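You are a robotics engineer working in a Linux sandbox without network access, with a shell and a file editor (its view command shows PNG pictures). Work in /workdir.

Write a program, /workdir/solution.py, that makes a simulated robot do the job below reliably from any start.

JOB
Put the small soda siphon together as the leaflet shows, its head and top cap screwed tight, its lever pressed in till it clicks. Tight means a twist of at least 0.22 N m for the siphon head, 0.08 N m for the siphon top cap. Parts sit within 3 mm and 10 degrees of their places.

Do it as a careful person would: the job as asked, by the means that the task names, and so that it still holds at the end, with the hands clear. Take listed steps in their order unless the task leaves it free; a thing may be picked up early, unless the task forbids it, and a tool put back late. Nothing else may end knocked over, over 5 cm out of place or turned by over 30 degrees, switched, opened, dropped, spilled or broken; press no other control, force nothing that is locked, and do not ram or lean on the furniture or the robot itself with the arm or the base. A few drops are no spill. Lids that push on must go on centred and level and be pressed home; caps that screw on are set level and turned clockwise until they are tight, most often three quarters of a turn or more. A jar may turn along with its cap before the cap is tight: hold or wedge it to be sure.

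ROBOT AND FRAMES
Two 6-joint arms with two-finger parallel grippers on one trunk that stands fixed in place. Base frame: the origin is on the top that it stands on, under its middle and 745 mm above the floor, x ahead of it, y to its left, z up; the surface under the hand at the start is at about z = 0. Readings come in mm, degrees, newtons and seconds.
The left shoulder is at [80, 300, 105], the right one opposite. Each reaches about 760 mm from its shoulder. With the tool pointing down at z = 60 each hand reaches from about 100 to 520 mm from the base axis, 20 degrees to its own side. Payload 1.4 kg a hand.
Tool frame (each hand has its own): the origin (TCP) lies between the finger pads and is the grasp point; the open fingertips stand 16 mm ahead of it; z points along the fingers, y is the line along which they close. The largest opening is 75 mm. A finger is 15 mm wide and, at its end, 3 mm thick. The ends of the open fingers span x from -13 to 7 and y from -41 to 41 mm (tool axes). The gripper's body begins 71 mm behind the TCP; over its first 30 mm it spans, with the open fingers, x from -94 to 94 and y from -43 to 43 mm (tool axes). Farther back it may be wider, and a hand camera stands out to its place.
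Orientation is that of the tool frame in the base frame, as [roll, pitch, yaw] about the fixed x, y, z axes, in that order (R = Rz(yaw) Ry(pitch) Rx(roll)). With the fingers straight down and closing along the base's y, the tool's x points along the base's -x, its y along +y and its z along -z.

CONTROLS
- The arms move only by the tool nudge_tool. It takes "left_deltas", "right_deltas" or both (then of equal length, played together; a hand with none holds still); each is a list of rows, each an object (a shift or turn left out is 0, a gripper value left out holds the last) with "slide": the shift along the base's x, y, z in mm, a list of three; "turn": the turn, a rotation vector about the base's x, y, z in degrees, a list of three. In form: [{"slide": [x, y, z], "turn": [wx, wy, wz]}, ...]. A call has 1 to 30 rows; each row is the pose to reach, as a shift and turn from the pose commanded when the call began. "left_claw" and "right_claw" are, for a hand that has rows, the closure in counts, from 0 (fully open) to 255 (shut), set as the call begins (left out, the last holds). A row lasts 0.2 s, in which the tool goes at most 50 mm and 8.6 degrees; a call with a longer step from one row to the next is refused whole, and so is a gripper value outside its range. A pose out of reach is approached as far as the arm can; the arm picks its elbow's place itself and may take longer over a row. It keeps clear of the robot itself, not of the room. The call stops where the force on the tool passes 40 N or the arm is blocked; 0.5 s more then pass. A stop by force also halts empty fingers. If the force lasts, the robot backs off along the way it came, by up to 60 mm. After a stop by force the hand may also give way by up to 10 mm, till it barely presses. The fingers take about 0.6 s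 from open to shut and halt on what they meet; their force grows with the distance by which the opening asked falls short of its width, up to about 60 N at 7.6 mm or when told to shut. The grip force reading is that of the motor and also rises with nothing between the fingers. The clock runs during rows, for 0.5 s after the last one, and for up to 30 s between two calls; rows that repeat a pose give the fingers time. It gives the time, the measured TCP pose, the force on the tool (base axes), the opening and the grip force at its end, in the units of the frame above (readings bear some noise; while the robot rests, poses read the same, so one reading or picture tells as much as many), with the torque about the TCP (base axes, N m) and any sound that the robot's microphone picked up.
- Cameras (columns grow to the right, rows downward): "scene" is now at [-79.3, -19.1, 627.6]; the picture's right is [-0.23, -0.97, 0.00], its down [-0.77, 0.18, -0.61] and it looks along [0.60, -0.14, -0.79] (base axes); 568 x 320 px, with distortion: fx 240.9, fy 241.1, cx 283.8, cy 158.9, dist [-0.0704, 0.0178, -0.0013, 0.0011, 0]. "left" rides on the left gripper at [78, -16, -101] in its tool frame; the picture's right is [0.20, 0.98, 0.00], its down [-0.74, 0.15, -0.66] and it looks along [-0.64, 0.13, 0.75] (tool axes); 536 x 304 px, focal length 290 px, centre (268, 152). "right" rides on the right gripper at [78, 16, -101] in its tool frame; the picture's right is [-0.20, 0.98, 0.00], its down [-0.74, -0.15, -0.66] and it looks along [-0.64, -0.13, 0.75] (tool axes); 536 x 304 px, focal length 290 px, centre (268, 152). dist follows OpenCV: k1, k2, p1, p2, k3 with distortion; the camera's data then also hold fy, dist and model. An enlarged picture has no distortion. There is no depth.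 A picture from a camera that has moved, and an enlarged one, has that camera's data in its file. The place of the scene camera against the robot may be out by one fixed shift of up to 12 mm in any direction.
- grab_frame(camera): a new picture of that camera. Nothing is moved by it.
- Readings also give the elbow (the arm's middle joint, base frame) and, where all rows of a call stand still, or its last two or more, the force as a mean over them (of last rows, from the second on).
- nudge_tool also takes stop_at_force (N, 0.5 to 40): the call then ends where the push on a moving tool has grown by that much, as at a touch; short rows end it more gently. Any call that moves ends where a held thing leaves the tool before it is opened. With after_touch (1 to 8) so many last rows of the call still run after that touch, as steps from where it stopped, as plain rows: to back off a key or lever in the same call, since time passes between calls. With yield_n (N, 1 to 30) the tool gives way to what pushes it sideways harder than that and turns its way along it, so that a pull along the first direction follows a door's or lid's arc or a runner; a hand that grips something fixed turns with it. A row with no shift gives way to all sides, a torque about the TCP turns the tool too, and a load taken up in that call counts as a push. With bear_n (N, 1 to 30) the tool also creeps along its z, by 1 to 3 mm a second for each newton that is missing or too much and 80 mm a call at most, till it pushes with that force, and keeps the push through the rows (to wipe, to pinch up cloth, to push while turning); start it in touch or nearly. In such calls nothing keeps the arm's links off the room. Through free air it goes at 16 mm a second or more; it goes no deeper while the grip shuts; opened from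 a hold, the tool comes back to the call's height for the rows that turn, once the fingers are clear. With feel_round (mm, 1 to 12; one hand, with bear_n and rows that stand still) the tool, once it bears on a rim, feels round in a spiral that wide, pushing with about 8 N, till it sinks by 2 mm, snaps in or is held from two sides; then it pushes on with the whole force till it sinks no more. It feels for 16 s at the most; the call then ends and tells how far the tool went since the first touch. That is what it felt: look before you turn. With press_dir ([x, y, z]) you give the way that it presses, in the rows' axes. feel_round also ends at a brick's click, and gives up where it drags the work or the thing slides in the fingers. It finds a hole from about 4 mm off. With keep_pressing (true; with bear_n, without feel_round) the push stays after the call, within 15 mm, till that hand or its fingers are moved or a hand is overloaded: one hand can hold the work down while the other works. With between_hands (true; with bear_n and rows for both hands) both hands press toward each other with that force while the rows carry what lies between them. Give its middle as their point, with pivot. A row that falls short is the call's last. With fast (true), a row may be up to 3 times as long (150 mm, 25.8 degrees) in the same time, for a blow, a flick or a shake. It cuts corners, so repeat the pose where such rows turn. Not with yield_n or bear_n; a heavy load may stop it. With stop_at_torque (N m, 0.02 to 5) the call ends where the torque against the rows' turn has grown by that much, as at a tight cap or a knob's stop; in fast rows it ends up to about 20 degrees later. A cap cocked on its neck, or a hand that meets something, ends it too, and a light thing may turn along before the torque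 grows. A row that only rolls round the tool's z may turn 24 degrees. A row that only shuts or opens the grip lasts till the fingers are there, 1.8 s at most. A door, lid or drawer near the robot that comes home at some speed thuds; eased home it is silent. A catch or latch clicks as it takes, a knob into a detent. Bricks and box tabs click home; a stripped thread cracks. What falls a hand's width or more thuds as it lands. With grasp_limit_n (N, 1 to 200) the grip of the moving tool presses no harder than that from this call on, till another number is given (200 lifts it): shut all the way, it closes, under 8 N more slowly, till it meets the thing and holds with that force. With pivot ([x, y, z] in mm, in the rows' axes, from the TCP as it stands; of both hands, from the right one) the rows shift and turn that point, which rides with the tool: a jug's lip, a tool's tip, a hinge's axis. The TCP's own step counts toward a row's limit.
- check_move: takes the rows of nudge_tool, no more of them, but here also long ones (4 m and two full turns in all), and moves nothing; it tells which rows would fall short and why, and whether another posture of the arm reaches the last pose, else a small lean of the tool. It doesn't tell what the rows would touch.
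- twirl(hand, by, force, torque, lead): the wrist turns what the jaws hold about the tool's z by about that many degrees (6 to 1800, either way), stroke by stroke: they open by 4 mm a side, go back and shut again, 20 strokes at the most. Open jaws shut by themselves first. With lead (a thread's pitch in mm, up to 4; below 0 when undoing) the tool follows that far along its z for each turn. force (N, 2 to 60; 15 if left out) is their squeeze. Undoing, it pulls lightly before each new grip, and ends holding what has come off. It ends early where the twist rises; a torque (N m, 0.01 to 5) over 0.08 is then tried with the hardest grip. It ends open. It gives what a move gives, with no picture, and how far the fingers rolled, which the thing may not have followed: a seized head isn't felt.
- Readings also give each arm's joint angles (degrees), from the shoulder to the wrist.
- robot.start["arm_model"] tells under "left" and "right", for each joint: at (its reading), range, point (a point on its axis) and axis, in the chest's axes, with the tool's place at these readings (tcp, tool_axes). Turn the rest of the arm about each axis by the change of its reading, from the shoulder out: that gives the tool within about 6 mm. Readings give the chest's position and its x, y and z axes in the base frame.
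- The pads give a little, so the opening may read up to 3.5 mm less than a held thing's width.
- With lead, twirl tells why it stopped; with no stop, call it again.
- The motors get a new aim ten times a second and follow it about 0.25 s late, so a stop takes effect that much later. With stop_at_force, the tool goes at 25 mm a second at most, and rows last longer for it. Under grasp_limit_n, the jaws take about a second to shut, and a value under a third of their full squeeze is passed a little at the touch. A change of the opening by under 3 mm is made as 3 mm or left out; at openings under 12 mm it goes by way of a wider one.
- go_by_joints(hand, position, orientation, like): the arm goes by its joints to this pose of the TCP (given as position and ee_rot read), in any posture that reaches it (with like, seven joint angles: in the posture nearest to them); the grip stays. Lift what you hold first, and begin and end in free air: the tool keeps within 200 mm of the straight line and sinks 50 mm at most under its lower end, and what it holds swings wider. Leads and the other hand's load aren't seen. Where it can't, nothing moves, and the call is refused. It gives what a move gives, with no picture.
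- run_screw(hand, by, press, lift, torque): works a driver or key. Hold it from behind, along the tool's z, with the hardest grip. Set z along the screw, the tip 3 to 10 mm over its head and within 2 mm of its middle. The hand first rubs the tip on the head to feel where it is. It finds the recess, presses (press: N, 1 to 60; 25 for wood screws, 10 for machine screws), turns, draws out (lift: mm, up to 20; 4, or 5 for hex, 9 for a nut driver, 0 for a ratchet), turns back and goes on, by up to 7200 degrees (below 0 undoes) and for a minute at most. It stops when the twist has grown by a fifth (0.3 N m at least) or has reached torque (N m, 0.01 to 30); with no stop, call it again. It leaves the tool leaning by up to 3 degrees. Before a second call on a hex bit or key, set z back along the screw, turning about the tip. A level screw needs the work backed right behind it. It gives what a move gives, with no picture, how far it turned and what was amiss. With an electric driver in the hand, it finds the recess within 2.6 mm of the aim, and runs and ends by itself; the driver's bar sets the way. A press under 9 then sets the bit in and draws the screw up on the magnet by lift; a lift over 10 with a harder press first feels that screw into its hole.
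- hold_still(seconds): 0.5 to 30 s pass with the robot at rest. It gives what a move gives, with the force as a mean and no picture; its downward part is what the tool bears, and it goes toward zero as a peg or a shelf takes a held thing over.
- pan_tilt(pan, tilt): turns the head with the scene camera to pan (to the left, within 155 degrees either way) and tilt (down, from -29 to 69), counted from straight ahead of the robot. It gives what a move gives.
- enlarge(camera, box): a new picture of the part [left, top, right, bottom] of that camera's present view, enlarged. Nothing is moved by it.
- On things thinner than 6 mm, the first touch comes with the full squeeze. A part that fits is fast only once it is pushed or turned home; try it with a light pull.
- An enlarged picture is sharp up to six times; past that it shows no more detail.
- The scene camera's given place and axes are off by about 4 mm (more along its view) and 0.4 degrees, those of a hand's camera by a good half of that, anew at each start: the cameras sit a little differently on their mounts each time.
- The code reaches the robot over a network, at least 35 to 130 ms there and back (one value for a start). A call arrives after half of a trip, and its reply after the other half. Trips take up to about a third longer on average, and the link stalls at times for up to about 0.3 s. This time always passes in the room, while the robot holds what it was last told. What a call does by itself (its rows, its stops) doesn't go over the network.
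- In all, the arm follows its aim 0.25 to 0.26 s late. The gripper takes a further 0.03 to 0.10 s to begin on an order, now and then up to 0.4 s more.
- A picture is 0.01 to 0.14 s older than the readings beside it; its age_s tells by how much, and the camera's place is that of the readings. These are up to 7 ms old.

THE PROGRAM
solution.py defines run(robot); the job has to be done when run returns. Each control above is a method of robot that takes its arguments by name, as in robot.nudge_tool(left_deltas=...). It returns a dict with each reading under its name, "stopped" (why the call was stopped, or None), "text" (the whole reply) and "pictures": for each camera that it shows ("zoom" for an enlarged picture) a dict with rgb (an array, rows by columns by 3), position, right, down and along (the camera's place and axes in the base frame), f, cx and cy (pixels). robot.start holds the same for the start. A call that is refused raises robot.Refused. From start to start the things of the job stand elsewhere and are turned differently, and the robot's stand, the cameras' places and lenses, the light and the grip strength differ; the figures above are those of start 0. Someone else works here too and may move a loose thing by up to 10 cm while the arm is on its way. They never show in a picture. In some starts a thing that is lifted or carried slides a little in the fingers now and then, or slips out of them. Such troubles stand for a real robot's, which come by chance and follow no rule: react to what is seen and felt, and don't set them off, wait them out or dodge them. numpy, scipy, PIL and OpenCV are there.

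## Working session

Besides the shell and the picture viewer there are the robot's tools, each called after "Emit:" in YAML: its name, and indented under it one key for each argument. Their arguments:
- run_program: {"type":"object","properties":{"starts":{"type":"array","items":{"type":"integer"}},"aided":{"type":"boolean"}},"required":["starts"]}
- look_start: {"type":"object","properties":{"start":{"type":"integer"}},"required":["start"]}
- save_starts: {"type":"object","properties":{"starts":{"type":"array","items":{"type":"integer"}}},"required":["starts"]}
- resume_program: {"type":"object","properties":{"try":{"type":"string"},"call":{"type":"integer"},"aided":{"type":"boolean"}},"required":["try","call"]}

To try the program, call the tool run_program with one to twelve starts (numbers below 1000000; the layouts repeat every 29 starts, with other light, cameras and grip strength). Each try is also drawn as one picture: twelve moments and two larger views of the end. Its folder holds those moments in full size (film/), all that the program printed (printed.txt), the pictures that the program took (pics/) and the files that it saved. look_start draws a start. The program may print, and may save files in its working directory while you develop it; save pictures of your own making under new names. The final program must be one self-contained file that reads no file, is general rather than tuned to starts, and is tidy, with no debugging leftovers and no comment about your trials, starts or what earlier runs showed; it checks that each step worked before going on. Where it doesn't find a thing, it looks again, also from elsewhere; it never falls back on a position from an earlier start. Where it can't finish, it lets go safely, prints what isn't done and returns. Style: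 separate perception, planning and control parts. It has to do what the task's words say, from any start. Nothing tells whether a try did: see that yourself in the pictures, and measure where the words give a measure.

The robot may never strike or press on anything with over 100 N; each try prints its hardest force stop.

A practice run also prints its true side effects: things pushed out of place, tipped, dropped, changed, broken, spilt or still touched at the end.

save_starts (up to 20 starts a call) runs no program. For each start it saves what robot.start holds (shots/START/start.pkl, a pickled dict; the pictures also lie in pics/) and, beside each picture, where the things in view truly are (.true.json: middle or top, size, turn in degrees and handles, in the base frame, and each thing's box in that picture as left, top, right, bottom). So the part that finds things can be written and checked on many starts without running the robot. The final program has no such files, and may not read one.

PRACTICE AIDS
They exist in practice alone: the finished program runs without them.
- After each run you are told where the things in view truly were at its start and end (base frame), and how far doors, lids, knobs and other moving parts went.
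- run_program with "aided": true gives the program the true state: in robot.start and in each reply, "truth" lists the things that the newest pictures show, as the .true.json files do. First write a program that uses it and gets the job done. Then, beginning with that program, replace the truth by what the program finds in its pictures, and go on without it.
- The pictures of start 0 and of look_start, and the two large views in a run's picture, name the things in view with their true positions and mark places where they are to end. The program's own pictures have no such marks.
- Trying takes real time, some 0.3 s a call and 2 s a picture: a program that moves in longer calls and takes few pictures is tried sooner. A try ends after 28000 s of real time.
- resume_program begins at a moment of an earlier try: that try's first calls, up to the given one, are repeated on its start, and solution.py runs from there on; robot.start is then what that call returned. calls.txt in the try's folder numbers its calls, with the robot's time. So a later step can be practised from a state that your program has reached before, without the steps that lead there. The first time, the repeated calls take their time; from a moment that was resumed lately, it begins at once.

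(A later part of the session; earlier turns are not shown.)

```bash
cd /workdir && ls && wc -l src/*.py && cat build.sh && cat src/a_geom.py src/b_shapes.py src/c_parts.py
```

```text
__pycache__
build.sh
dev.py
exp.py
last.sh
m1.py
m10.py
m11.py
m12.py
m2.py
m3.py
m4.py
m5.py
m6.py
m7.py
m8.py
m9.py
m9b.py
mont.py
off.py
pics
runs
shots
solution.py
src
start0
t1.py
tmp
tr.py
  186 src/a_geom.py
  147 src/b_shapes.py
   97 src/c_parts.py
  231 src/d_vision.py
  113 src/e_calib.py
   57 src/f_scene.py
  102 src/f_sight.py
  174 src/g_collide.py
  125 src/h_plan.py
  181 src/k_hand.py
   85 src/m_moves.py
   42 src/x_dev.py
 1540 total
cd /workdir; cat src/[a-w]_*.py src/x_dev.py exp.py > solution.py; python3 -m py_compile solution.py
import math
import time

import cv2
import numpy as np
from scipy import ndimage
from scipy.spatial.transform import Rotation

# =====================================================================================
# Geometry: poses are 4 x 4 matrices, lengths are millimetres, angles are degrees
# =====================================================================================

SIDES = ('left', 'right')
EX, EY, EZ = np.eye(3)


def other(side):
    return 'right' if side == 'left' else 'left'


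def unit(v):
    v = np.asarray(v, float)
    return v / max(np.linalg.norm(v), 1e-12)


def norm(v):
    return float(np.linalg.norm(v))


def wrap(angle):
    return (angle + 180.0) % 360.0 - 180.0


def cross(a, b):
    return np.array([a[1] * b[2] - a[2] * b[1], a[2] * b[0] - a[0] * b[2], a[0] * b[1] - a[1] * b[0]])


def rot(vector):
    """The rotation matrix of a rotation vector."""
    return cv2.Rodrigues(np.radians(np.asarray(vector, float)))[0]


def rotvec(matrix):
    return Rotation.from_matrix(matrix[:3, :3]).as_rotvec(degrees=True)


def rot_x(angle):
    c, s = math.cos(math.radians(angle)), math.sin(math.radians(angle))
    return np.array([[1, 0, 0], [0, c, -s], [0, s, c]])


def rot_y(angle):
    c, s = math.cos(math.radians(angle)), math.sin(math.radians(angle))
    return np.array([[c, 0, s], [0, 1, 0], [-s, 0, c]])


def rot_z(angle):
    c, s = math.cos(math.radians(angle)), math.sin(math.radians(angle))
    return np.array([[c, -s, 0], [s, c, 0], [0, 0, 1]])


def pose(position=(0, 0, 0), rotation=None):
    T = np.eye(4)
    T[:3, 3] = position
    if rotation is not None:
        T[:3, :3] = rotation
    return T


def inv(T):
    return pose(-T[:3, :3].T @ T[:3, 3], T[:3, :3].T)


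def apply(T, points):
    return np.asarray(points, float) @ T[:3, :3].T + T[:3, 3]


def shifted(T, by):
    return pose(T[:3, 3] + by, T[:3, :3])


def turned(T, rotation, about):
    """T turned by a rotation matrix about a point."""
    return pose(about + rotation @ (T[:3, 3] - about), rotation @ T[:3, :3])


def angle_between(a, b):
    return math.degrees(math.atan2(norm(cross(a, b)), float(np.dot(a, b))))


def align(a, b):
    """The smallest rotation that takes direction a to direction b."""
    axis = cross(unit(a), unit(b))
    if norm(axis) < 1e-9:
        if np.dot(a, b) > 0:
            return np.eye(3)
        axis = cross(a, EX if abs(unit(a)[0]) < 0.9 else EY)
    return rot(unit(axis) * angle_between(a, b))


def heading(v):
    return math.degrees(math.atan2(v[1], v[0]))


def direction(angle):
    return np.array([math.cos(math.radians(angle)), math.sin(math.radians(angle)), 0.0])


def gap(A, B):
    """Distance and angle between two poses."""
    cosine = (np.trace(A[:3, :3].T @ B[:3, :3]) - 1) / 2
    return norm(A[:3, 3] - B[:3, 3]), math.degrees(math.acos(min(1.0, max(-1.0, cosine))))


def blend(A, B, t):
    turn = rotvec(B[:3, :3] @ A[:3, :3].T)
    return pose(A[:3, 3] + t * (B[:3, 3] - A[:3, 3]), rot(turn * t) @ A[:3, :3])


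def hand_rotation(yaw, lean):
    """Fingers that close level and lean from straight down toward the heading yaw."""
    return rot_z(yaw) @ rot_y(180.0 - lean)


# =====================================================================================
# Kinematics: joints are (swing, shoulder, elbow, wrist pitch, wrist yaw, roll)
# =====================================================================================

ARM_BASE = {'left': np.array([60.0, 300.0, 105.0]), 'right': np.array([60.0, -300.0, 105.0])}
SHOULDER_OUT, UPPER_ARM, WRIST_LINK = 20.0, 264.0, 74.0
FOREARM, FOREARM_BEND = math.hypot(60, 245), math.degrees(math.atan2(60, 245))
WRIST_TO_TCP = np.array([44.0, 0.0, 166.3])
JOINT_LOW = np.array([-148.0, -88.0, 2.0, -88.0, -88.0, -118.0])
JOINT_HIGH = np.array([148.0, 118.0, 175.0, 88.0, 88.0, 118.0])


def joint_frames(side, q):
    """Frames at the shoulder, the elbow, the wrist's pitch joint, the wrist's middle and the TCP."""
    swing = rot_z(q[0])
    shoulder = pose(ARM_BASE[side] + swing[:, 0] * SHOULDER_OUT, swing @ rot_y(q[1]))
    elbow = pose(apply(shoulder, (0, 0, UPPER_ARM)), swing @ rot_y(q[1] + q[2]))
    pitch = pose(apply(elbow, (-60, 0, 245)), swing @ rot_y(q[1] + q[2] + q[3]))
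    wrist = pose(apply(pitch, (0, 0, WRIST_LINK)), pitch[:3, :3] @ rot_x(q[4]))
    tool = wrist[:3, :3] @ rot_z(q[5])
    return shoulder, elbow, pitch, wrist, pose(wrist[:3, 3] + tool @ WRIST_TO_TCP, tool)


def forward(side, q):
    return joint_frames(side, q)[-1]


def inverse(side, T):
    """The joint angles that reach a TCP pose, whatever their limits; None where the arm is too short."""
    w = T[:3, 3] - T[:3, :3] @ WRIST_TO_TCP - ARM_BASE[side]
    swing = heading(w)
    R = rot_z(-swing) @ T[:3, :3]
    yaw = math.degrees(math.asin(max(-1.0, min(1.0, -R[1, 2]))))
    pitch = math.degrees(math.atan2(R[0, 2], R[2, 2]))
    pitch += 360.0 if pitch < -60 else 0.0
    roll = math.degrees(math.atan2(R[1, 0], R[1, 1]))
    out = math.hypot(w[0], w[1]) - SHOULDER_OUT - WRIST_LINK * math.sin(math.radians(pitch))
    up = w[2] - WRIST_LINK * math.cos(math.radians(pitch))
    cosine = (out * out + up * up - UPPER_ARM ** 2 - FOREARM ** 2) / (2 * UPPER_ARM * FOREARM)
    if abs(cosine) > 1:
        return None
    bend = math.acos(cosine)
    shoulder = math.degrees(math.atan2(out, up) - math.atan2(FOREARM * math.sin(bend), UPPER_ARM + FOREARM * cosine))
    elbow = math.degrees(bend) + FOREARM_BEND
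    return np.array([swing, shoulder, elbow, pitch - shoulder - elbow, yaw, roll])


def joint_margin(q):
    """How far the nearest joint is from its limit, or the elbow from a straight arm."""
    if q is None:
        return -180.0
    return float(min(np.min(q - JOINT_LOW), np.min(JOINT_HIGH - q), q[2] - FOREARM_BEND - 12.0))


def read_joints(side, reply):
    j = reply[side + '_joint angles']
    s = -1.0 if side == 'left' else 1.0
    return np.array([s * j[0], j[1], j[3], j[4], s * (j[5] - 90.0), s * j[6]])


def read_pose(side, reply):
    return pose(reply[side + '_position'], Rotation.from_euler('xyz', reply[side + '_ee_rot'], degrees=True).as_matrix())


# =====================================================================================
# Shapes: solids that know their inside and the edges that they show to an eye
# =====================================================================================

def _spaced(length, step):
    n = max(2, int(length / step))
    return (np.arange(n) + 0.5) / n


def _segment(a, b, step, weight=1.0):
    t = _spaced(norm(b - a), step)
    return a + t[:, None] * (b - a), np.tile(unit(b - a), (len(t), 1)), np.full(len(t), weight)


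def _ring(r, z, step, weight=1.0):
    a = 2 * np.pi * _spaced(2 * np.pi * r, step)
    c, s = np.cos(a), np.sin(a)
    return np.c_[r * c, r * s, np.full(len(a), z)], np.c_[-s, c, 0 * a], np.full(len(a), weight)


def _limbs(r0, z0, r1, z1, eye, step, weight=1.0):
    """The two outlines of a cone's piece that stands on the z axis."""
    slope = (r1 - r0) / (z1 - z0)
    cosine = (r0 + slope * (eye[2] - z0)) / max(math.hypot(eye[0], eye[1]), 1e-6)
    if abs(cosine) >= 1:
        return []
    sides = [direction(heading(eye) + sign * math.degrees(math.acos(cosine))) for sign in (-1, 1)]
    return [_segment(r0 * d + z0 * EZ, r1 * d + z1 * EZ, step, weight) for d in sides]


class Lathe:
    """A solid of revolution. Its profile is a list of (radius, height, weight of the ring's edge there)."""

    CELL = 0.1

    def __init__(self, profile, frame=None, outline=1.0):
        self.profile = np.array(profile, float)
        self.frame = np.eye(4) if frame is None else frame
        self.outline = outline
        self.low = self.profile[:, 1].min() - 1
        cells = (self.profile[:, :2] - (0, self.low)) / self.CELL
        self.raster = np.zeros((int(cells[:, 1].max()) + 10, int(cells[:, 0].max()) + 10), np.uint8)
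        cv2.fillPoly(self.raster, [np.round(cells * 16).astype(np.int32)], 1, shift=4)
        self.raster = cv2.erode(self.raster, np.ones((3, 3), np.uint8))

    def inside(self, points):
        p = apply(inv(self.frame), points)
        col = np.minimum((np.hypot(p[..., 0], p[..., 1]) / self.CELL + 0.5).astype(int), self.raster.shape[1] - 1)
        row = np.clip(((p[..., 2] - self.low) / self.CELL + 0.5).astype(int), 0, self.raster.shape[0] - 1)
        return self.raster[row, col] > 0

    def edges(self, eye, step):
        eye = apply(inv(self.frame), eye)
        found = [_ring(r, z, step, w) for r, z, w in self.profile if w > 0]
        for (r0, z0, _), (r1, z1, _) in zip(self.profile[:-1], self.profile[1:]):
            if z1 - z0 > 0.9 and self.outline:
                found += _limbs(r0, z0, r1, z1, eye, step, self.outline)
        return [(apply(self.frame, p), t @ self.frame[:3, :3].T, w) for p, t, w in found]


def rod(a, b, radius, end=0.0):
    a, b = np.array(a, float), np.array(b, float)
    length = norm(b - a)
    return Lathe([(0, 0, 0), (radius, 0, 0), (radius, length, end), (0, length, 0)], pose(a, align(EZ, b - a)))


class Block:
    """A convex solid between two end faces with the same number of corners."""

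    def __init__(self, first, second, weight=1.0):
        self.first, self.second, self.weight = np.array(first, float), np.array(second, float), weight
        middle = np.vstack([self.first, self.second]).mean(0)
        n = len(self.first)
        faces = [self.first, self.second]
        faces += [np.array([self.first[i], self.first[(i + 1) % n], self.second[(i + 1) % n], self.second[i]]) for i in range(n)]
        self.planes = []
        for face in faces:
            normal = unit(cross(face[2] - face[0], face[-1] - face[1]))
            normal *= np.sign(normal @ (face.mean(0) - middle))
            self.planes.append(np.append(normal, -normal @ face.mean(0)))
        self.planes = np.array(self.planes)

    def inside(self, points, skin=0.15):
        return (points @ self.planes[:, :3].T + self.planes[:, 3]).max(-1) < -skin

    def edges(self, eye, step):
        if not self.weight:
            return []
        pairs = list(zip(self.first, self.second))
        for face in (self.first, self.second):
            pairs += list(zip(face, np.roll(face, 1, 0)))
        return [_segment(a, b, step, self.weight) for a, b in pairs]


def box(x0, x1, y0, y1, z0, z1, weight=1.0):
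    return Block(*[[(x, y0, z0), (x, y1, z0), (x, y1, z1), (x, y0, z1)] for x in (x0, x1)], weight)


class Shape:
    """Solids joined together, less a cut, with further straight edges."""

    RAY = np.cumsum(np.r_[0.5, 0.3 * 1.055 ** np.arange(56)])

    def __init__(self, solids, middle, cut=None, lines=()):
        self.solids, self.middle, self.cut = solids, np.array(middle, float), cut
        self.lines = np.array(lines, float)

    def inside(self, points):
        hit = np.any([s.inside(points) for s in self.solids], 0)
        return hit & ~self.cut.inside(points, -0.1) if self.cut else hit

    def hides(self, points, eye):
        ray = eye - points
        ray /= np.linalg.norm(ray, axis=1)[:, None]
        return self.inside(points[:, None] + self.RAY[None, :, None] * ray[:, None]).any(1)

    def edges(self, eye, step):
        """Points, tangents and weights of the edges that the eye sees."""
        found = [e for s in self.solids for e in s.edges(eye, step)] + [_segment(a, b, step) for a, b in self.lines]
        points, tangents, weights = (np.concatenate(c) for c in zip(*found))
        keep = ~self.hides(points, eye)
        if self.cut:
            keep &= ~self.cut.inside(points)
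        return points[keep], tangents[keep], weights[keep]


class Group(Shape):
    """Shapes fixed to each other, each with its pose."""

    def __init__(self, members, middle):
        self.members, self.middle = members, np.array(middle, float)

    def inside(self, points):
        return np.any([shape.inside(apply(inv(T), points)) for shape, T in self.members], 0)

    def edges(self, eye, step):
        found = []
        for shape, T in self.members:
            points, tangents, weights = shape.edges(apply(inv(T), eye), step)
            points, keep = apply(T, points), np.ones(len(points), bool)
            for cover, where in self.members:
                if cover is not shape and keep.any():
                    keep[keep] = ~cover.hides(apply(inv(where), points[keep]), apply(inv(where), eye))
            found.append((points[keep], tangents[keep] @ T[:3, :3].T, weights[keep]))
        return tuple(np.concatenate(c) for c in zip(*found))


# =====================================================================================
# The parts. Each has its origin at its foot and z upward, as it sits in the siphon
# =====================================================================================

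def _head():
    body = Lathe([(0, 25, 0), (15.3, 25, 0), (15.3, 1.2, 1), (16.3, 0, 0.6), (20, 0, 1), (20, 30, 1), (13, 33, 0.7),
                  (13, 59, 1), (8.7, 59, 0.8), (8, 58, 0.4), (8, 34, 0), (0, 34, 0)])
    spout = [rod((14, 0, 24.8), (44, 0, 28.6), 4.0), rod((44, 0, 28.6), (55.5, 0, 13.5), 4.0, 1.0)]
    lines = [[(-12.6, -3.3, 46), (-12.6, 3.3, 46)]]
    for y in (-3.3, 3.3):
        lines += [[(-12.6, y, 46), (-12.6, y, 59)], [(-12.6, y, 59), (-8, y, 59)]]
    return Shape([body] + spout, (0, 0, 35), box(-20, -4, -3.3, 3.3, 46, 70), lines)


def _lever():
    ring = Lathe([(3.1, 0, 0), (7.2, 0, 1), (7.2, 4.4, 1), (3.1, 4.4, 1)])
    ends = [[(x, -6.6, 0), (x, 6.6, 0), (x, 6.6, top), (x, -6.6, top)] for x, top in ((20.3, 8.4), (60, 14))]
    return Shape([ring, box(6, 21, -2.65, 2.65, 0, 4.4), Block(*ends)], (22, 0, 4))


SHAPES = {
    'bottle': Shape([Lathe([(0, 0, 0), (31, 0, 0.3), (33, 3, 0), (33, 121, 0), (28.8, 137, 0), (14.1, 156.6, 0), (14.1, 172, 0),
                            (14.9, 172, 1), (14.9, 183.5, 0.7), (14.3, 185, 0.5), (9.3, 185, 0.4), (9, 160, 0), (0, 160, 0)])],
                    (0, 0, 178)),
    'seal': Shape([Lathe([(4.5, 0, 0), (8.5, 0, 1), (8.5, 6, 0), (14, 6, 1), (14, 11, 1), (5.6, 11, 0.7), (4.5, 10, 1)])], (0, 0, 8)),
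    'tube': Shape([Lathe([(0, 0, 0), (4, 0, 1), (4, 165, 0), (10.8, 165, 1), (10.8, 168, 1), (6, 168, 0.5), (6, 175, 0.5),
                          (5, 176, 0.5), (0, 176, 0)])], (0, 0, 168)),
    'head': _head(),
    'plunger': Shape([Lathe([(0, 0, 0), (6.8, 0, 1), (6.8, 3, 0), (7, 3, 1), (7, 12.2, 1), (2.55, 12.2, 0.5), (2.55, 37.1, 0.5),
                             (1.7, 38, 0.5), (0, 38, 0)])], (0, 0, 15)),
    'lever': _lever(),
    'spring': Shape([Lathe([(5.0, 0, 0), (6.4, 0, 1), (6.4, 15, 1), (5.0, 15, 1)])], (0, 0, 7.5)),
    'cap': Shape([Lathe([(0, 0, 0), (17, 0, 1), (17, 23.2, 1), (12, 25.7, 0), (6, 27.4, 0), (0, 28, 0)])], (0, 0, 14)),
    'stand': Shape([Lathe([(0, 0, 0), (40, 0, 1), (40, 10, 0.5), (38, 12, 0.5), (21, 12, 0.5), (21, 50, 1), (5, 50, 0.5)])], (0, 0, 25)),
}


def finger_shape(opening, edges=False):
    """Both fingers in the tool's frame: as a cover for what lies behind them, or with the edges that their camera sees."""
    solids, lines = [], []
    for s in (-1, 1):
        def at(x, out, z):
            return x, s * (opening / 2 + out), z

        def section(back, z, inner, outer):
            return [at(back, inner, z), at(6.3, inner, z), at(6.3, outer, z), at(back, outer, z)]
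        if edges:
            outer = [at(5.85, 2.75, 14.3), at(5.85, 7.5, -12.2), at(5.9, 25.1, -54.3), at(5.9, 25.1, -62.2)]
            lines += list(zip(outer, outer[1:]))
            if opening > 40:
                lines += [(at(5.85, -0.4, 14.3), at(-7.7, 0, 14.3)), (at(-7.7, 0, 14.3), at(-42, 1.65, -25.7))]
        else:
            middle = section(-31, -12, 0.5, 8.2)
            solids += [Block(section(-7.7, 15, -0.4, 3.2), middle, 0), Block(middle, section(-75, -62, 2.5, 29), 0)]
    return Shape(solids or [box(0, 1, 0, 1, -200, -199, 0)], (0, 0, -5), lines=lines)


def _stack(radius, low, high, step=None):
    heights = np.linspace(low, high, max(2, int((high - low) / (step or 0.8 * radius)) + 2))
    return [(0, 0, z, radius) for z in heights]


def _wreath(radius, size, z, count=8):
    return [(*(radius - size) * direction(360 * k / count)[:2], z, size) for k in range(count)]


class Part:
    """A part: the balls that cover it, where and how hard it is gripped, and the height of its foot in the finished siphon."""

    def __init__(self, name, balls, width, grip, depth, squeeze, leans, seat, entry):
        self.name, self.shape, self.balls = name, SHAPES[name], np.array(balls, float)
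        self.width, self.grip, self.depth, self.squeeze = width, np.array(grip, float), np.array(depth, float), squeeze
        self.leans, self.seat, self.entry = leans, seat, entry
        self.round = name not in ('head', 'lever')


PARTS = {part.name: part for part in [
    Part('bottle', _stack(34, 30, 118, 15) + _wreath(34, 12, 11) + [(0, 0, 140, 22)] + _stack(15.5, 160, 172) + _wreath(15.5, 6, 180, 6),
         width=29.8, grip=(0, 0, 175), depth=(-1, 0, 5), squeeze=50, leans=(25, 35, 45), seat=0, entry=0),
    Part('seal', _wreath(14, 4, 7.5) + [(0, 0, 5.5, 5.5)],
         width=28, grip=(0, 0, 8.7), depth=(1, 0, 11.5), squeeze=15, leans=(26, 32, 38), seat=179, entry=185),
    Part('tube', _stack(4.5, 4.5, 160, 8) + [(0, 0, 167, 11)],
         width=12, grip=(0, 0, 173.5), depth=(2.5, 0, 10.5), squeeze=25, leans=(60, 66, 72), seat=25, entry=190),
    Part('head', _wreath(20.5, 9, 8) + _wreath(20.5, 9, 23) + _stack(13.5, 36, 47) + _wreath(13.5, 5, 55, 6)
         + [(26, 0, 26.5, 5), (35, 0, 27.5, 5), (44, 0, 28, 5), (49, 0, 22, 5), (55, 0, 15, 5.5)],
         width=26, grip=(0, 0, 49), depth=(-1, 0, 8), squeeze=45, leans=(40, 50, 60), seat=168, entry=201),
    Part('plunger', [(0, 0, 6.5, 7.5)] + _stack(3, 15, 35, 5),
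         width=5.1, grip=(0, 0, 33.5), depth=(1, 0, 10.5), squeeze=20, leans=(36, 41, 47), seat=202, entry=227),
    Part('lever', _wreath(7.2, 3, 2.5, 5) + [(11, 0, 2.5, 3.5), (17, 0, 2.5, 3.5)] + [(x, 0, 6.5, 7.5) for x in (26, 35, 44, 54)],
         width=13.2, grip=(35, 0, 7.5), depth=(1, 0, 12), squeeze=45, leans=(36, 41, 47), seat=214, entry=240),
    Part('spring', [(0, 0, 6, 6.8), (0, 0, 10, 6.8)],
         width=12.8, grip=(0, 0, 12), depth=(1.5, 0, 11.5), squeeze=12, leans=(36, 41, 47), seat=218.5, entry=240),
    Part('cap', _wreath(17.3, 8, 7.5) + _wreath(17.3, 8, 18) + [(0, 0, 17, 11)],
         width=34, grip=(0, 0, 16), depth=(-1, 0, 7), squeeze=30, leans=(38, 44, 52), seat=219, entry=240),
]}
```

```bash
cd /workdir && cat src/d_vision.py src/e_calib.py
```

```text
# =====================================================================================
# Perception: fitting shapes to the edges in pictures
# =====================================================================================

TONES = np.array([[0.3, 0.5, 0.2], [1.1, -1.1, 0.0], [0.65, 0.65, -1.3]], np.float32).T


class View:
    """A picture with its camera. The camera's frame has x to the right, y down and z along the view."""

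    def __init__(self, picture, frame=None):
        self.rgb = np.ascontiguousarray(picture['rgb'])
        self.frame = self.given_frame(picture) if frame is None else frame
        self.f = np.array([picture['f'], picture.get('fy', picture['f'])], float)
        self.centre = np.array([picture['cx'], picture['cy']], float) - 0.5
        self.dist = np.array(picture['dist'], float) if picture.get('dist') is not None else None
        self.size = np.array(self.rgb.shape[1::-1])
        self.covers = []
        self._tone = {}

    @staticmethod
    def given_frame(picture):
        u, _, vt = np.linalg.svd(np.array([picture['right'], picture['down'], picture['along']], float).T)
        return pose(picture['position'], u @ vt)

    @property
    def eye(self):
        return self.frame[:3, 3]

    def project(self, points):
        p = (np.asarray(points, float) - self.eye) @ self.frame[:3, :3]
        xy = p[..., :2] / np.maximum(p[..., 2:], 1.0)
        if self.dist is not None:
            k1, k2, p1, p2, k3 = self.dist
            x, y = xy[..., 0], xy[..., 1]
            r2 = np.minimum(x * x + y * y, 4.0)
            scale = 1 + r2 * (k1 + r2 * (k2 + r2 * k3))
            xy = np.stack([x * scale + 2 * p1 * x * y + p2 * (r2 + 2 * x * x),
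                           y * scale + p1 * (r2 + 2 * y * y) + 2 * p2 * x * y], -1)
        return xy * self.f + self.centre

    def ray(self, pixel):
        xy = (np.asarray(pixel, float) - self.centre) / self.f
        if self.dist is not None:
            xy = cv2.undistortPoints(xy.reshape(1, 1, 2), np.eye(3), self.dist).ravel()
        return unit(self.frame[:3, :3] @ np.append(xy, 1.0))

    def on_level(self, pixel, height):
        d = self.ray(pixel)
        return self.eye + d * (height - self.eye[2]) / min(d[2], -1e-3)

    def depth(self, point):
        return float((point - self.eye) @ self.frame[:3, 2])

    def scale(self, point):
        """Pixels to the millimetre."""
        return self.f[0] / max(self.depth(point), 20.0)

    def holds(self, pixels, border=3):
        return np.all((pixels >= border) & (pixels <= self.size - 1 - border), -1)

    def smooth(self, blur):
        if blur not in self._tone:
            self._tone[blur] = cv2.GaussianBlur(self.rgb.astype(np.float32), (0, 0), blur) + 25.0
        return self._tone[blur]

    def tone(self, blur):
        """Brightness and two colour differences, all relative, so that the exposure matters little."""
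        return np.log(self.smooth(blur)) @ TONES


class Edges:
    """The edges of a shape that one view should show."""

    def __init__(self, view, shape, T, spacing=5.0, covers=()):
        step = max(spacing / view.scale(apply(T, shape.middle)), 0.25)
        points, tangents, weights = shape.edges(apply(inv(T), view.eye), step)
        world = apply(T, points)
        keep = view.holds(view.project(world)) & ((world - view.eye) @ view.frame[:3, 2] > 5)
        for cover, where in list(covers) + view.covers:
            back = inv(where)
            if keep.any():
                keep[keep] = ~cover.hides(apply(back, world[keep]), apply(back, view.eye))
        self.view, self.points, self.tangents, self.weights = view, points[keep], tangents[keep], weights[keep]

    def __len__(self):
        return len(self.points)

    def pixels(self, T):
        """Where the edge points lie in the picture, and the normals there."""
        at = self.view.project(apply(T, self.points))
        along = self.view.project(apply(T, self.points + 0.05 * self.tangents)) - at
        along /= np.maximum(np.linalg.norm(along, axis=1)[:, None], 1e-9)
        return at, np.c_[-along[:, 1], along[:, 0]]

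    def search(self, T, reach):
        """Along each normal: the offset of the likeliest edge in the picture, and how clear that edge is."""
        at, normals = self.pixels(T)
        steps = np.arange(-math.ceil(reach) - 1.0, math.ceil(reach) + 1.01, 0.5)
        picture = self.view.smooth(0.8 if reach < 5 else 1.2)
        profile = 0
        for slide in (-2.0, 0.0, 2.0):
            grid = (at + slide * np.c_[normals[:, 1], -normals[:, 0]])[:, None] + steps[None, :, None] * normals[:, None]
            profile = profile + cv2.remap(picture, grid.astype(np.float32), None, cv2.INTER_LINEAR, borderMode=cv2.BORDER_REPLICATE) / 3
        slope = np.linalg.norm(((profile[:, 2:] - profile[:, :-2]) / profile.mean(1, keepdims=True)) @ TONES, axis=2)
        peak = (slope[:, 1:-1] >= slope[:, :-2]) & (slope[:, 1:-1] > slope[:, 2:])
        clear = slope[:, 1:-1] ** 2 / (slope[:, 1:-1] ** 2 + 0.035 ** 2)
        best = np.argmax(peak * np.sqrt(slope[:, 1:-1]) * clear * np.exp(-(steps[2:-2] / reach) ** 2), 1)
        i = np.arange(len(at))
        a, b, c = slope[i, best], slope[i, best + 1], slope[i, best + 2]
        offset = steps[2:-2][best] + 0.25 * np.clip((a - c) / np.minimum(a - 2 * b + c, -1e-9), -1, 1)
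        return at + offset[:, None] * normals, normals, clear[i, best] * peak[i, best]


class Fit:
    """A fitted pose, with the share of its edges that were found and its covariance (shift, turn)."""

    def __init__(self, T, score=0.0, count=0, covariance=None):
        self.T, self.score, self.count = T, score, count
        self.covariance = np.eye(6) * 1e4 if covariance is None else covariance

    @property
    def position(self):
        return self.T[:3, 3]

    @property
    def axis(self):
        return self.T[:3, 2]


def stiffness(shift=10.0, lean=5.0, spin=10.0, axis=EZ, rise=None):
    """The weight of a guess at a pose, from its spread across and along an axis."""
    along = np.outer(axis, axis)
    across = np.eye(3) - along
    K = np.zeros((6, 6))
    K[:3, :3] = across / shift ** 2 + along / (shift if rise is None else rise) ** 2
    K[3:, 3:] = across / lean ** 2 + along / spin ** 2
    return K


def refine(views, shape, start, guess=None, K=None, reaches=(8, 5, 3, 2, 1.5), covers=()):
    """Move a shape till its edges lie on those of the pictures. The guess, with its weight K, steadies it."""
    T = start.copy()
    guess = start if guess is None else guess
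    K = stiffness() if K is None else K
    H = K
    for reach in reaches:
        edges = [e for e in (Edges(v, shape, T, covers=covers) for v in views) if len(e) > 3]
        if not edges:
            return Fit(T)
        for _ in range(2):
            marks = [e.search(T, reach) for e in edges]
            for _ in range(3):
                middle = apply(T, shape.middle)
                H = K.copy()
                g = K @ np.r_[apply(guess, shape.middle) - middle, rotvec(guess[:3, :3] @ T[:3, :3].T)]
                for e, (target, normals, clear) in zip(edges, marks):
                    world = apply(T, e.points)
                    at = e.view.project(world)
                    miss = ((target - at) * normals).sum(1)
                    push = np.stack([((e.view.project(world + 0.01 * d) - at) * normals).sum(1) * 100 for d in np.eye(3)], 1)
                    J = np.c_[push, np.radians(np.cross(world - middle, push))]
                    spread = 0.3 * reach
                    w = e.weights * clear / (1 + (miss / spread) ** 2) ** 2 / (spread + 0.5) ** 2
                    H += (J.T * w) @ J
                    g += J.T @ (w * miss)
                step = np.linalg.solve(H, g)
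                T = shifted(turned(T, rot(step[3:]), middle), step[:3])
    score, count = judge(views, shape, T, covers)
    return Fit(T, score, count, np.linalg.inv(H))


def judge(views, shape, T, covers=()):
    """The share of a shape's edges that the pictures show in their places, and the number looked for."""
    found = total = 0.0
    for e in (Edges(v, shape, T, covers=covers) for v in views):
        if len(e):
            target, normals, clear = e.search(T, 3.0)
            miss = ((target - e.pixels(T)[0]) * normals).sum(1)
            found += float((e.weights * clear * np.exp(-(miss / 1.3) ** 2)).sum())
            total += float(e.weights.sum())
    return found / max(total, 8.0), total


def direction_maps(view, shrink):
    """For eight directions: how much like an edge across that direction each pixel of the shrunk picture is."""
    key = ('directions', shrink)
    if key not in view._tone:
        tone = cv2.resize(view.tone(0.8 if shrink < 2 else 1.2), None, fx=1 / shrink, fy=1 / shrink, interpolation=cv2.INTER_AREA)
        gx, gy = (cv2.Sobel(tone, cv2.CV_32F, *d, scale=1 / 8) for d in ((1, 0), (0, 1)))
        xx, yy, xy = (gx * gx).sum(2), (gy * gy).sum(2), (gx * gy).sum(2)
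        maps = []
        for a in np.arange(8) * np.pi / 8:
            across = (xx - yy) * math.cos(2 * a) + 2 * xy * math.sin(2 * a)
            likeness = np.maximum(across / (xx + yy + 0.035 ** 2), 0) ** 1.5
            maps.append(cv2.GaussianBlur(cv2.dilate(likeness.astype(np.float32), np.ones((2, 2), np.uint8)), (0, 0), 0.8))
        view._tone[key] = maps
    return view._tone[key]


def slide_search(view, shape, T, reach, shrink=2, covers=(), keep=2):
    """Slide a shape's edges over the picture by up to reach millimetres; gives the best (score, pose) pairs."""
    edges = Edges(view, shape, T, spacing=3.0 * shrink, covers=covers)
    if len(edges) < 8:
        return []
    middle = apply(T, shape.middle)
    n = min(int(reach * view.scale(middle) / shrink) + 1, 150)
    maps = [cv2.copyMakeBorder(m, n + 1, n + 1, n + 1, n + 1, cv2.BORDER_CONSTANT, value=0.15) for m in direction_maps(view, shrink)]
    at, normals = edges.pixels(T)
    bins = np.round(np.arctan2(normals[:, 1], normals[:, 0]) * 8 / np.pi).astype(int) % 8
    total = np.zeros((2 * n + 1, 2 * n + 1), np.float32)
    for (x, y), b, w in zip(np.round((at + 0.5) / shrink).astype(int), bins, edges.weights):
        total += np.float32(w) * maps[b][y + 1:y + 2 * n + 2, x + 1:x + 2 * n + 2]
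    total /= edges.weights.sum()
    found = []
    for _ in range(keep):
        y, x = np.unravel_index(np.argmax(total), total.shape)
        ray = view.ray(view.project(middle) + shrink * np.array([x - n, y - n]))
        found.append((float(total[y, x]), shifted(T, view.eye + ray * norm(middle - view.eye) - middle)))
        total[max(y - 3, 0):y + 4, max(x - 3, 0):x + 4] = 0
    return found


def locate(views, shape, guesses, reach, K, covers=(), tries=4, shrink=2):
    """Find a shape near any of the guessed poses. The first view is searched, and all of them fit it."""
    starts = [(score, T, guess) for guess in guesses for score, T in slide_search(views[0], shape, guess, reach, shrink, covers)]
    starts.sort(key=lambda s: -s[0])
    fits = [refine(views, shape, T, guess, K, covers=covers) for _, T, guess in starts[:tries]]
    return max(fits, key=lambda f: f.score, default=Fit(guesses[0]))


# =====================================================================================
# Perception: where the hands truly are, learnt from things that stand on the table
# =====================================================================================

class ArmModel:
    """The errors of an arm's readings: six joint offsets, then a shift and a turn each of its base and of its tool."""

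    MEAN = np.array([-0.15, 0.9, -0.2, 0, 0, 0, 0, 0, -3, -0.1, -0.8, -0.1, -0.9, 0.2, -2.5, 0, 0.4, 0])
    SPREAD = np.array([0.4, 0.5, 0.4, 2.5, 2.5, 2.5, 12, 12, 12, 0.4, 0.3, 0.3, 0.7, 0.7, 0.7, 0.25, 0.25, 0.25])

    def __init__(self, side):
        self.side = side
        self.set(self.MEAN.copy())

    def set(self, values):
        self.values, self.offsets = values, values[:6]
        self.base = shifted(turned(np.eye(4), rot(values[9:12]), ARM_BASE[self.side]), values[6:9])
        self.tool = pose(values[12:15], rot(values[15:18]))

    def true_pose(self, joints):
        return self.base @ forward(self.side, joints + self.offsets) @ self.tool

    def joints_for(self, T):
        """The joint readings at which the hand truly has this pose, or None."""
        joints = inverse(self.side, inv(self.base) @ T @ inv(self.tool))
        return None if joints is None else joints - self.offsets

    def predict(self, joints, point, axis):
        """Where a point and a direction of the tool's frame truly are, and how these depend on the errors."""
        shoulder, elbow, pitch, wrist, tool = (self.base @ F for F in joint_frames(self.side, joints + self.offsets))
        T = tool @ self.tool
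        foot = ARM_BASE[self.side] + self.values[6:9]
        point, axis = apply(T, point), T[:3, :3] @ axis
        hinges = [(self.base[:3, 2], foot)] + [(F[:3, 1], F[:3, 3]) for F in (shoulder, elbow, pitch)]
        hinges += [(wrist[:3, 0], wrist[:3, 3]), (wrist[:3, 2], wrist[:3, 3])]
        hinges += [(a, foot) for a in np.eye(3)] + [(a, T[:3, 3]) for a in T[:3, :3].T]
        axes, centres = (np.array(c) for c in zip(*hinges))
        turns = np.c_[np.radians(np.cross(axes, point - centres)), np.cross(axes, axis)[:, :2]]
        shifts = np.c_[np.vstack([np.eye(3), tool[:3, :3].T]), np.zeros((6, 2))]
        return np.r_[point, np.degrees(axis[:2])], np.vstack([turns[:6], shifts[:3], turns[6:9], shifts[3:], turns[9:]]).T


class Calibration:
    """Both arms' errors, fitted to all sightings of landmarks: upright things of known height that have not moved."""

    FLOOR = np.diag(np.array([0.35, 0.35, 0.3, 0.2, 0.2]) ** 2)
    TILT = np.array([[1, 0, 0, 0, 0, 0], [0, 1, 0, 0, 0, 0], [0, 0, 1, 0, 0, 0], [0, 0, 0, 0, 1, 0], [0, 0, 0, -1, 0, 0]], float)
    COLUMNS = {'left': slice(0, 18), 'right': slice(18, 36)}

    def __init__(self):
        self.models = {side: ArmModel(side) for side in SIDES}
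        self.landmarks, self.sightings = [], []
        self.covariance = None
        for side in SIDES:
            usual = pose((400, ARM_BASE[side][1], 110), hand_rotation(0, 0))
            mark = self.new_landmark(usual[:3, 3] + (-1.2, 0, -4), 2.0)
            self.sightings.append((side, inverse(side, usual), np.zeros(3), -EZ, mark, np.diag([0.3, 0.3, 0.3, 0, 0])))
        self.solve(3)

    def new_landmark(self, place, spread=25.0):
        self.landmarks.append({'place': np.array(place, float), 'first': np.array(place[:2], float), 'spread': spread})
        return len(self.landmarks) - 1

    def _linearise(self, side, joints, point, axis, mark):
        seen, slopes = self.models[side].predict(joints, point, axis)
        J = np.zeros((5, 36 + 2 * len(self.landmarks)))
        J[:, self.COLUMNS[side]] = slopes
        J[:2, 36 + 2 * mark:38 + 2 * mark] = -np.eye(2)
        return seen - np.r_[self.landmarks[mark]['place'], 0, 0], J

    def solve(self, rounds=2):
        spread = np.r_[ArmModel.SPREAD, ArmModel.SPREAD, np.repeat([m['spread'] for m in self.landmarks], 2)]
        for _ in range(rounds):
            away = [self.models[side].values - ArmModel.MEAN for side in SIDES] + [m['place'][:2] - m['first'] for m in self.landmarks]
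            H, g = np.diag(spread ** -2), -np.concatenate(away) / spread ** 2
            for n, (*sighting, weight) in enumerate(self.sightings):
                miss, J = self._linearise(*sighting)
                if n < len(self.sightings) - 1 or _ > 0:
                    weight = weight / (1 + miss @ weight @ miss / 16)
                H += J.T @ weight @ J
                g -= J.T @ weight @ miss
            self.covariance = np.linalg.inv(H)
            step = self.covariance @ g
            for side in SIDES:
                self.models[side].set(self.models[side].values + step[self.COLUMNS[side]])
            for mark, move in zip(self.landmarks, step[36:].reshape(-1, 2)):
                mark['place'][:2] += move

    def add(self, side, joints, fit, middle, mark):
        """Learn from a fit of a standing thing. Gives its landmark: the old one, a new one if it moved, None if it is not standing."""
        back = inv(self.models[side].true_pose(joints))
        place = apply(fit.T, middle)
        sighting = side, joints, apply(back, place), back[:3, :3] @ fit.axis
        noise = self.TILT @ fit.covariance @ self.TILT.T * 4 + self.FLOOR
        for fresh in ([] if mark is None else [False]) + [True]:
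            if fresh:
                mark = self.new_landmark((place[0], place[1], middle[2]))
                self.solve(1)
            miss, J = self._linearise(*sighting, mark)
            if miss @ np.linalg.solve(J @ self.covariance @ J.T + noise, miss) < 45:
                self.sightings.append((*sighting, mark, np.linalg.inv(noise)))
                self.solve()
                return mark
        return None

    def doubt(self, side, joints):
        """The standard errors of the TCP's place (mm) and of its lean (degrees)."""
        slopes = self.models[side].predict(joints, np.zeros(3), self.models[side].true_pose(joints)[2, :3])[1]
        columns = self.COLUMNS[side]
        variance = np.diag(slopes @ self.covariance[columns, columns] @ slopes.T)
        return math.sqrt(variance[:3].sum()), math.sqrt(variance[3:].sum())
```

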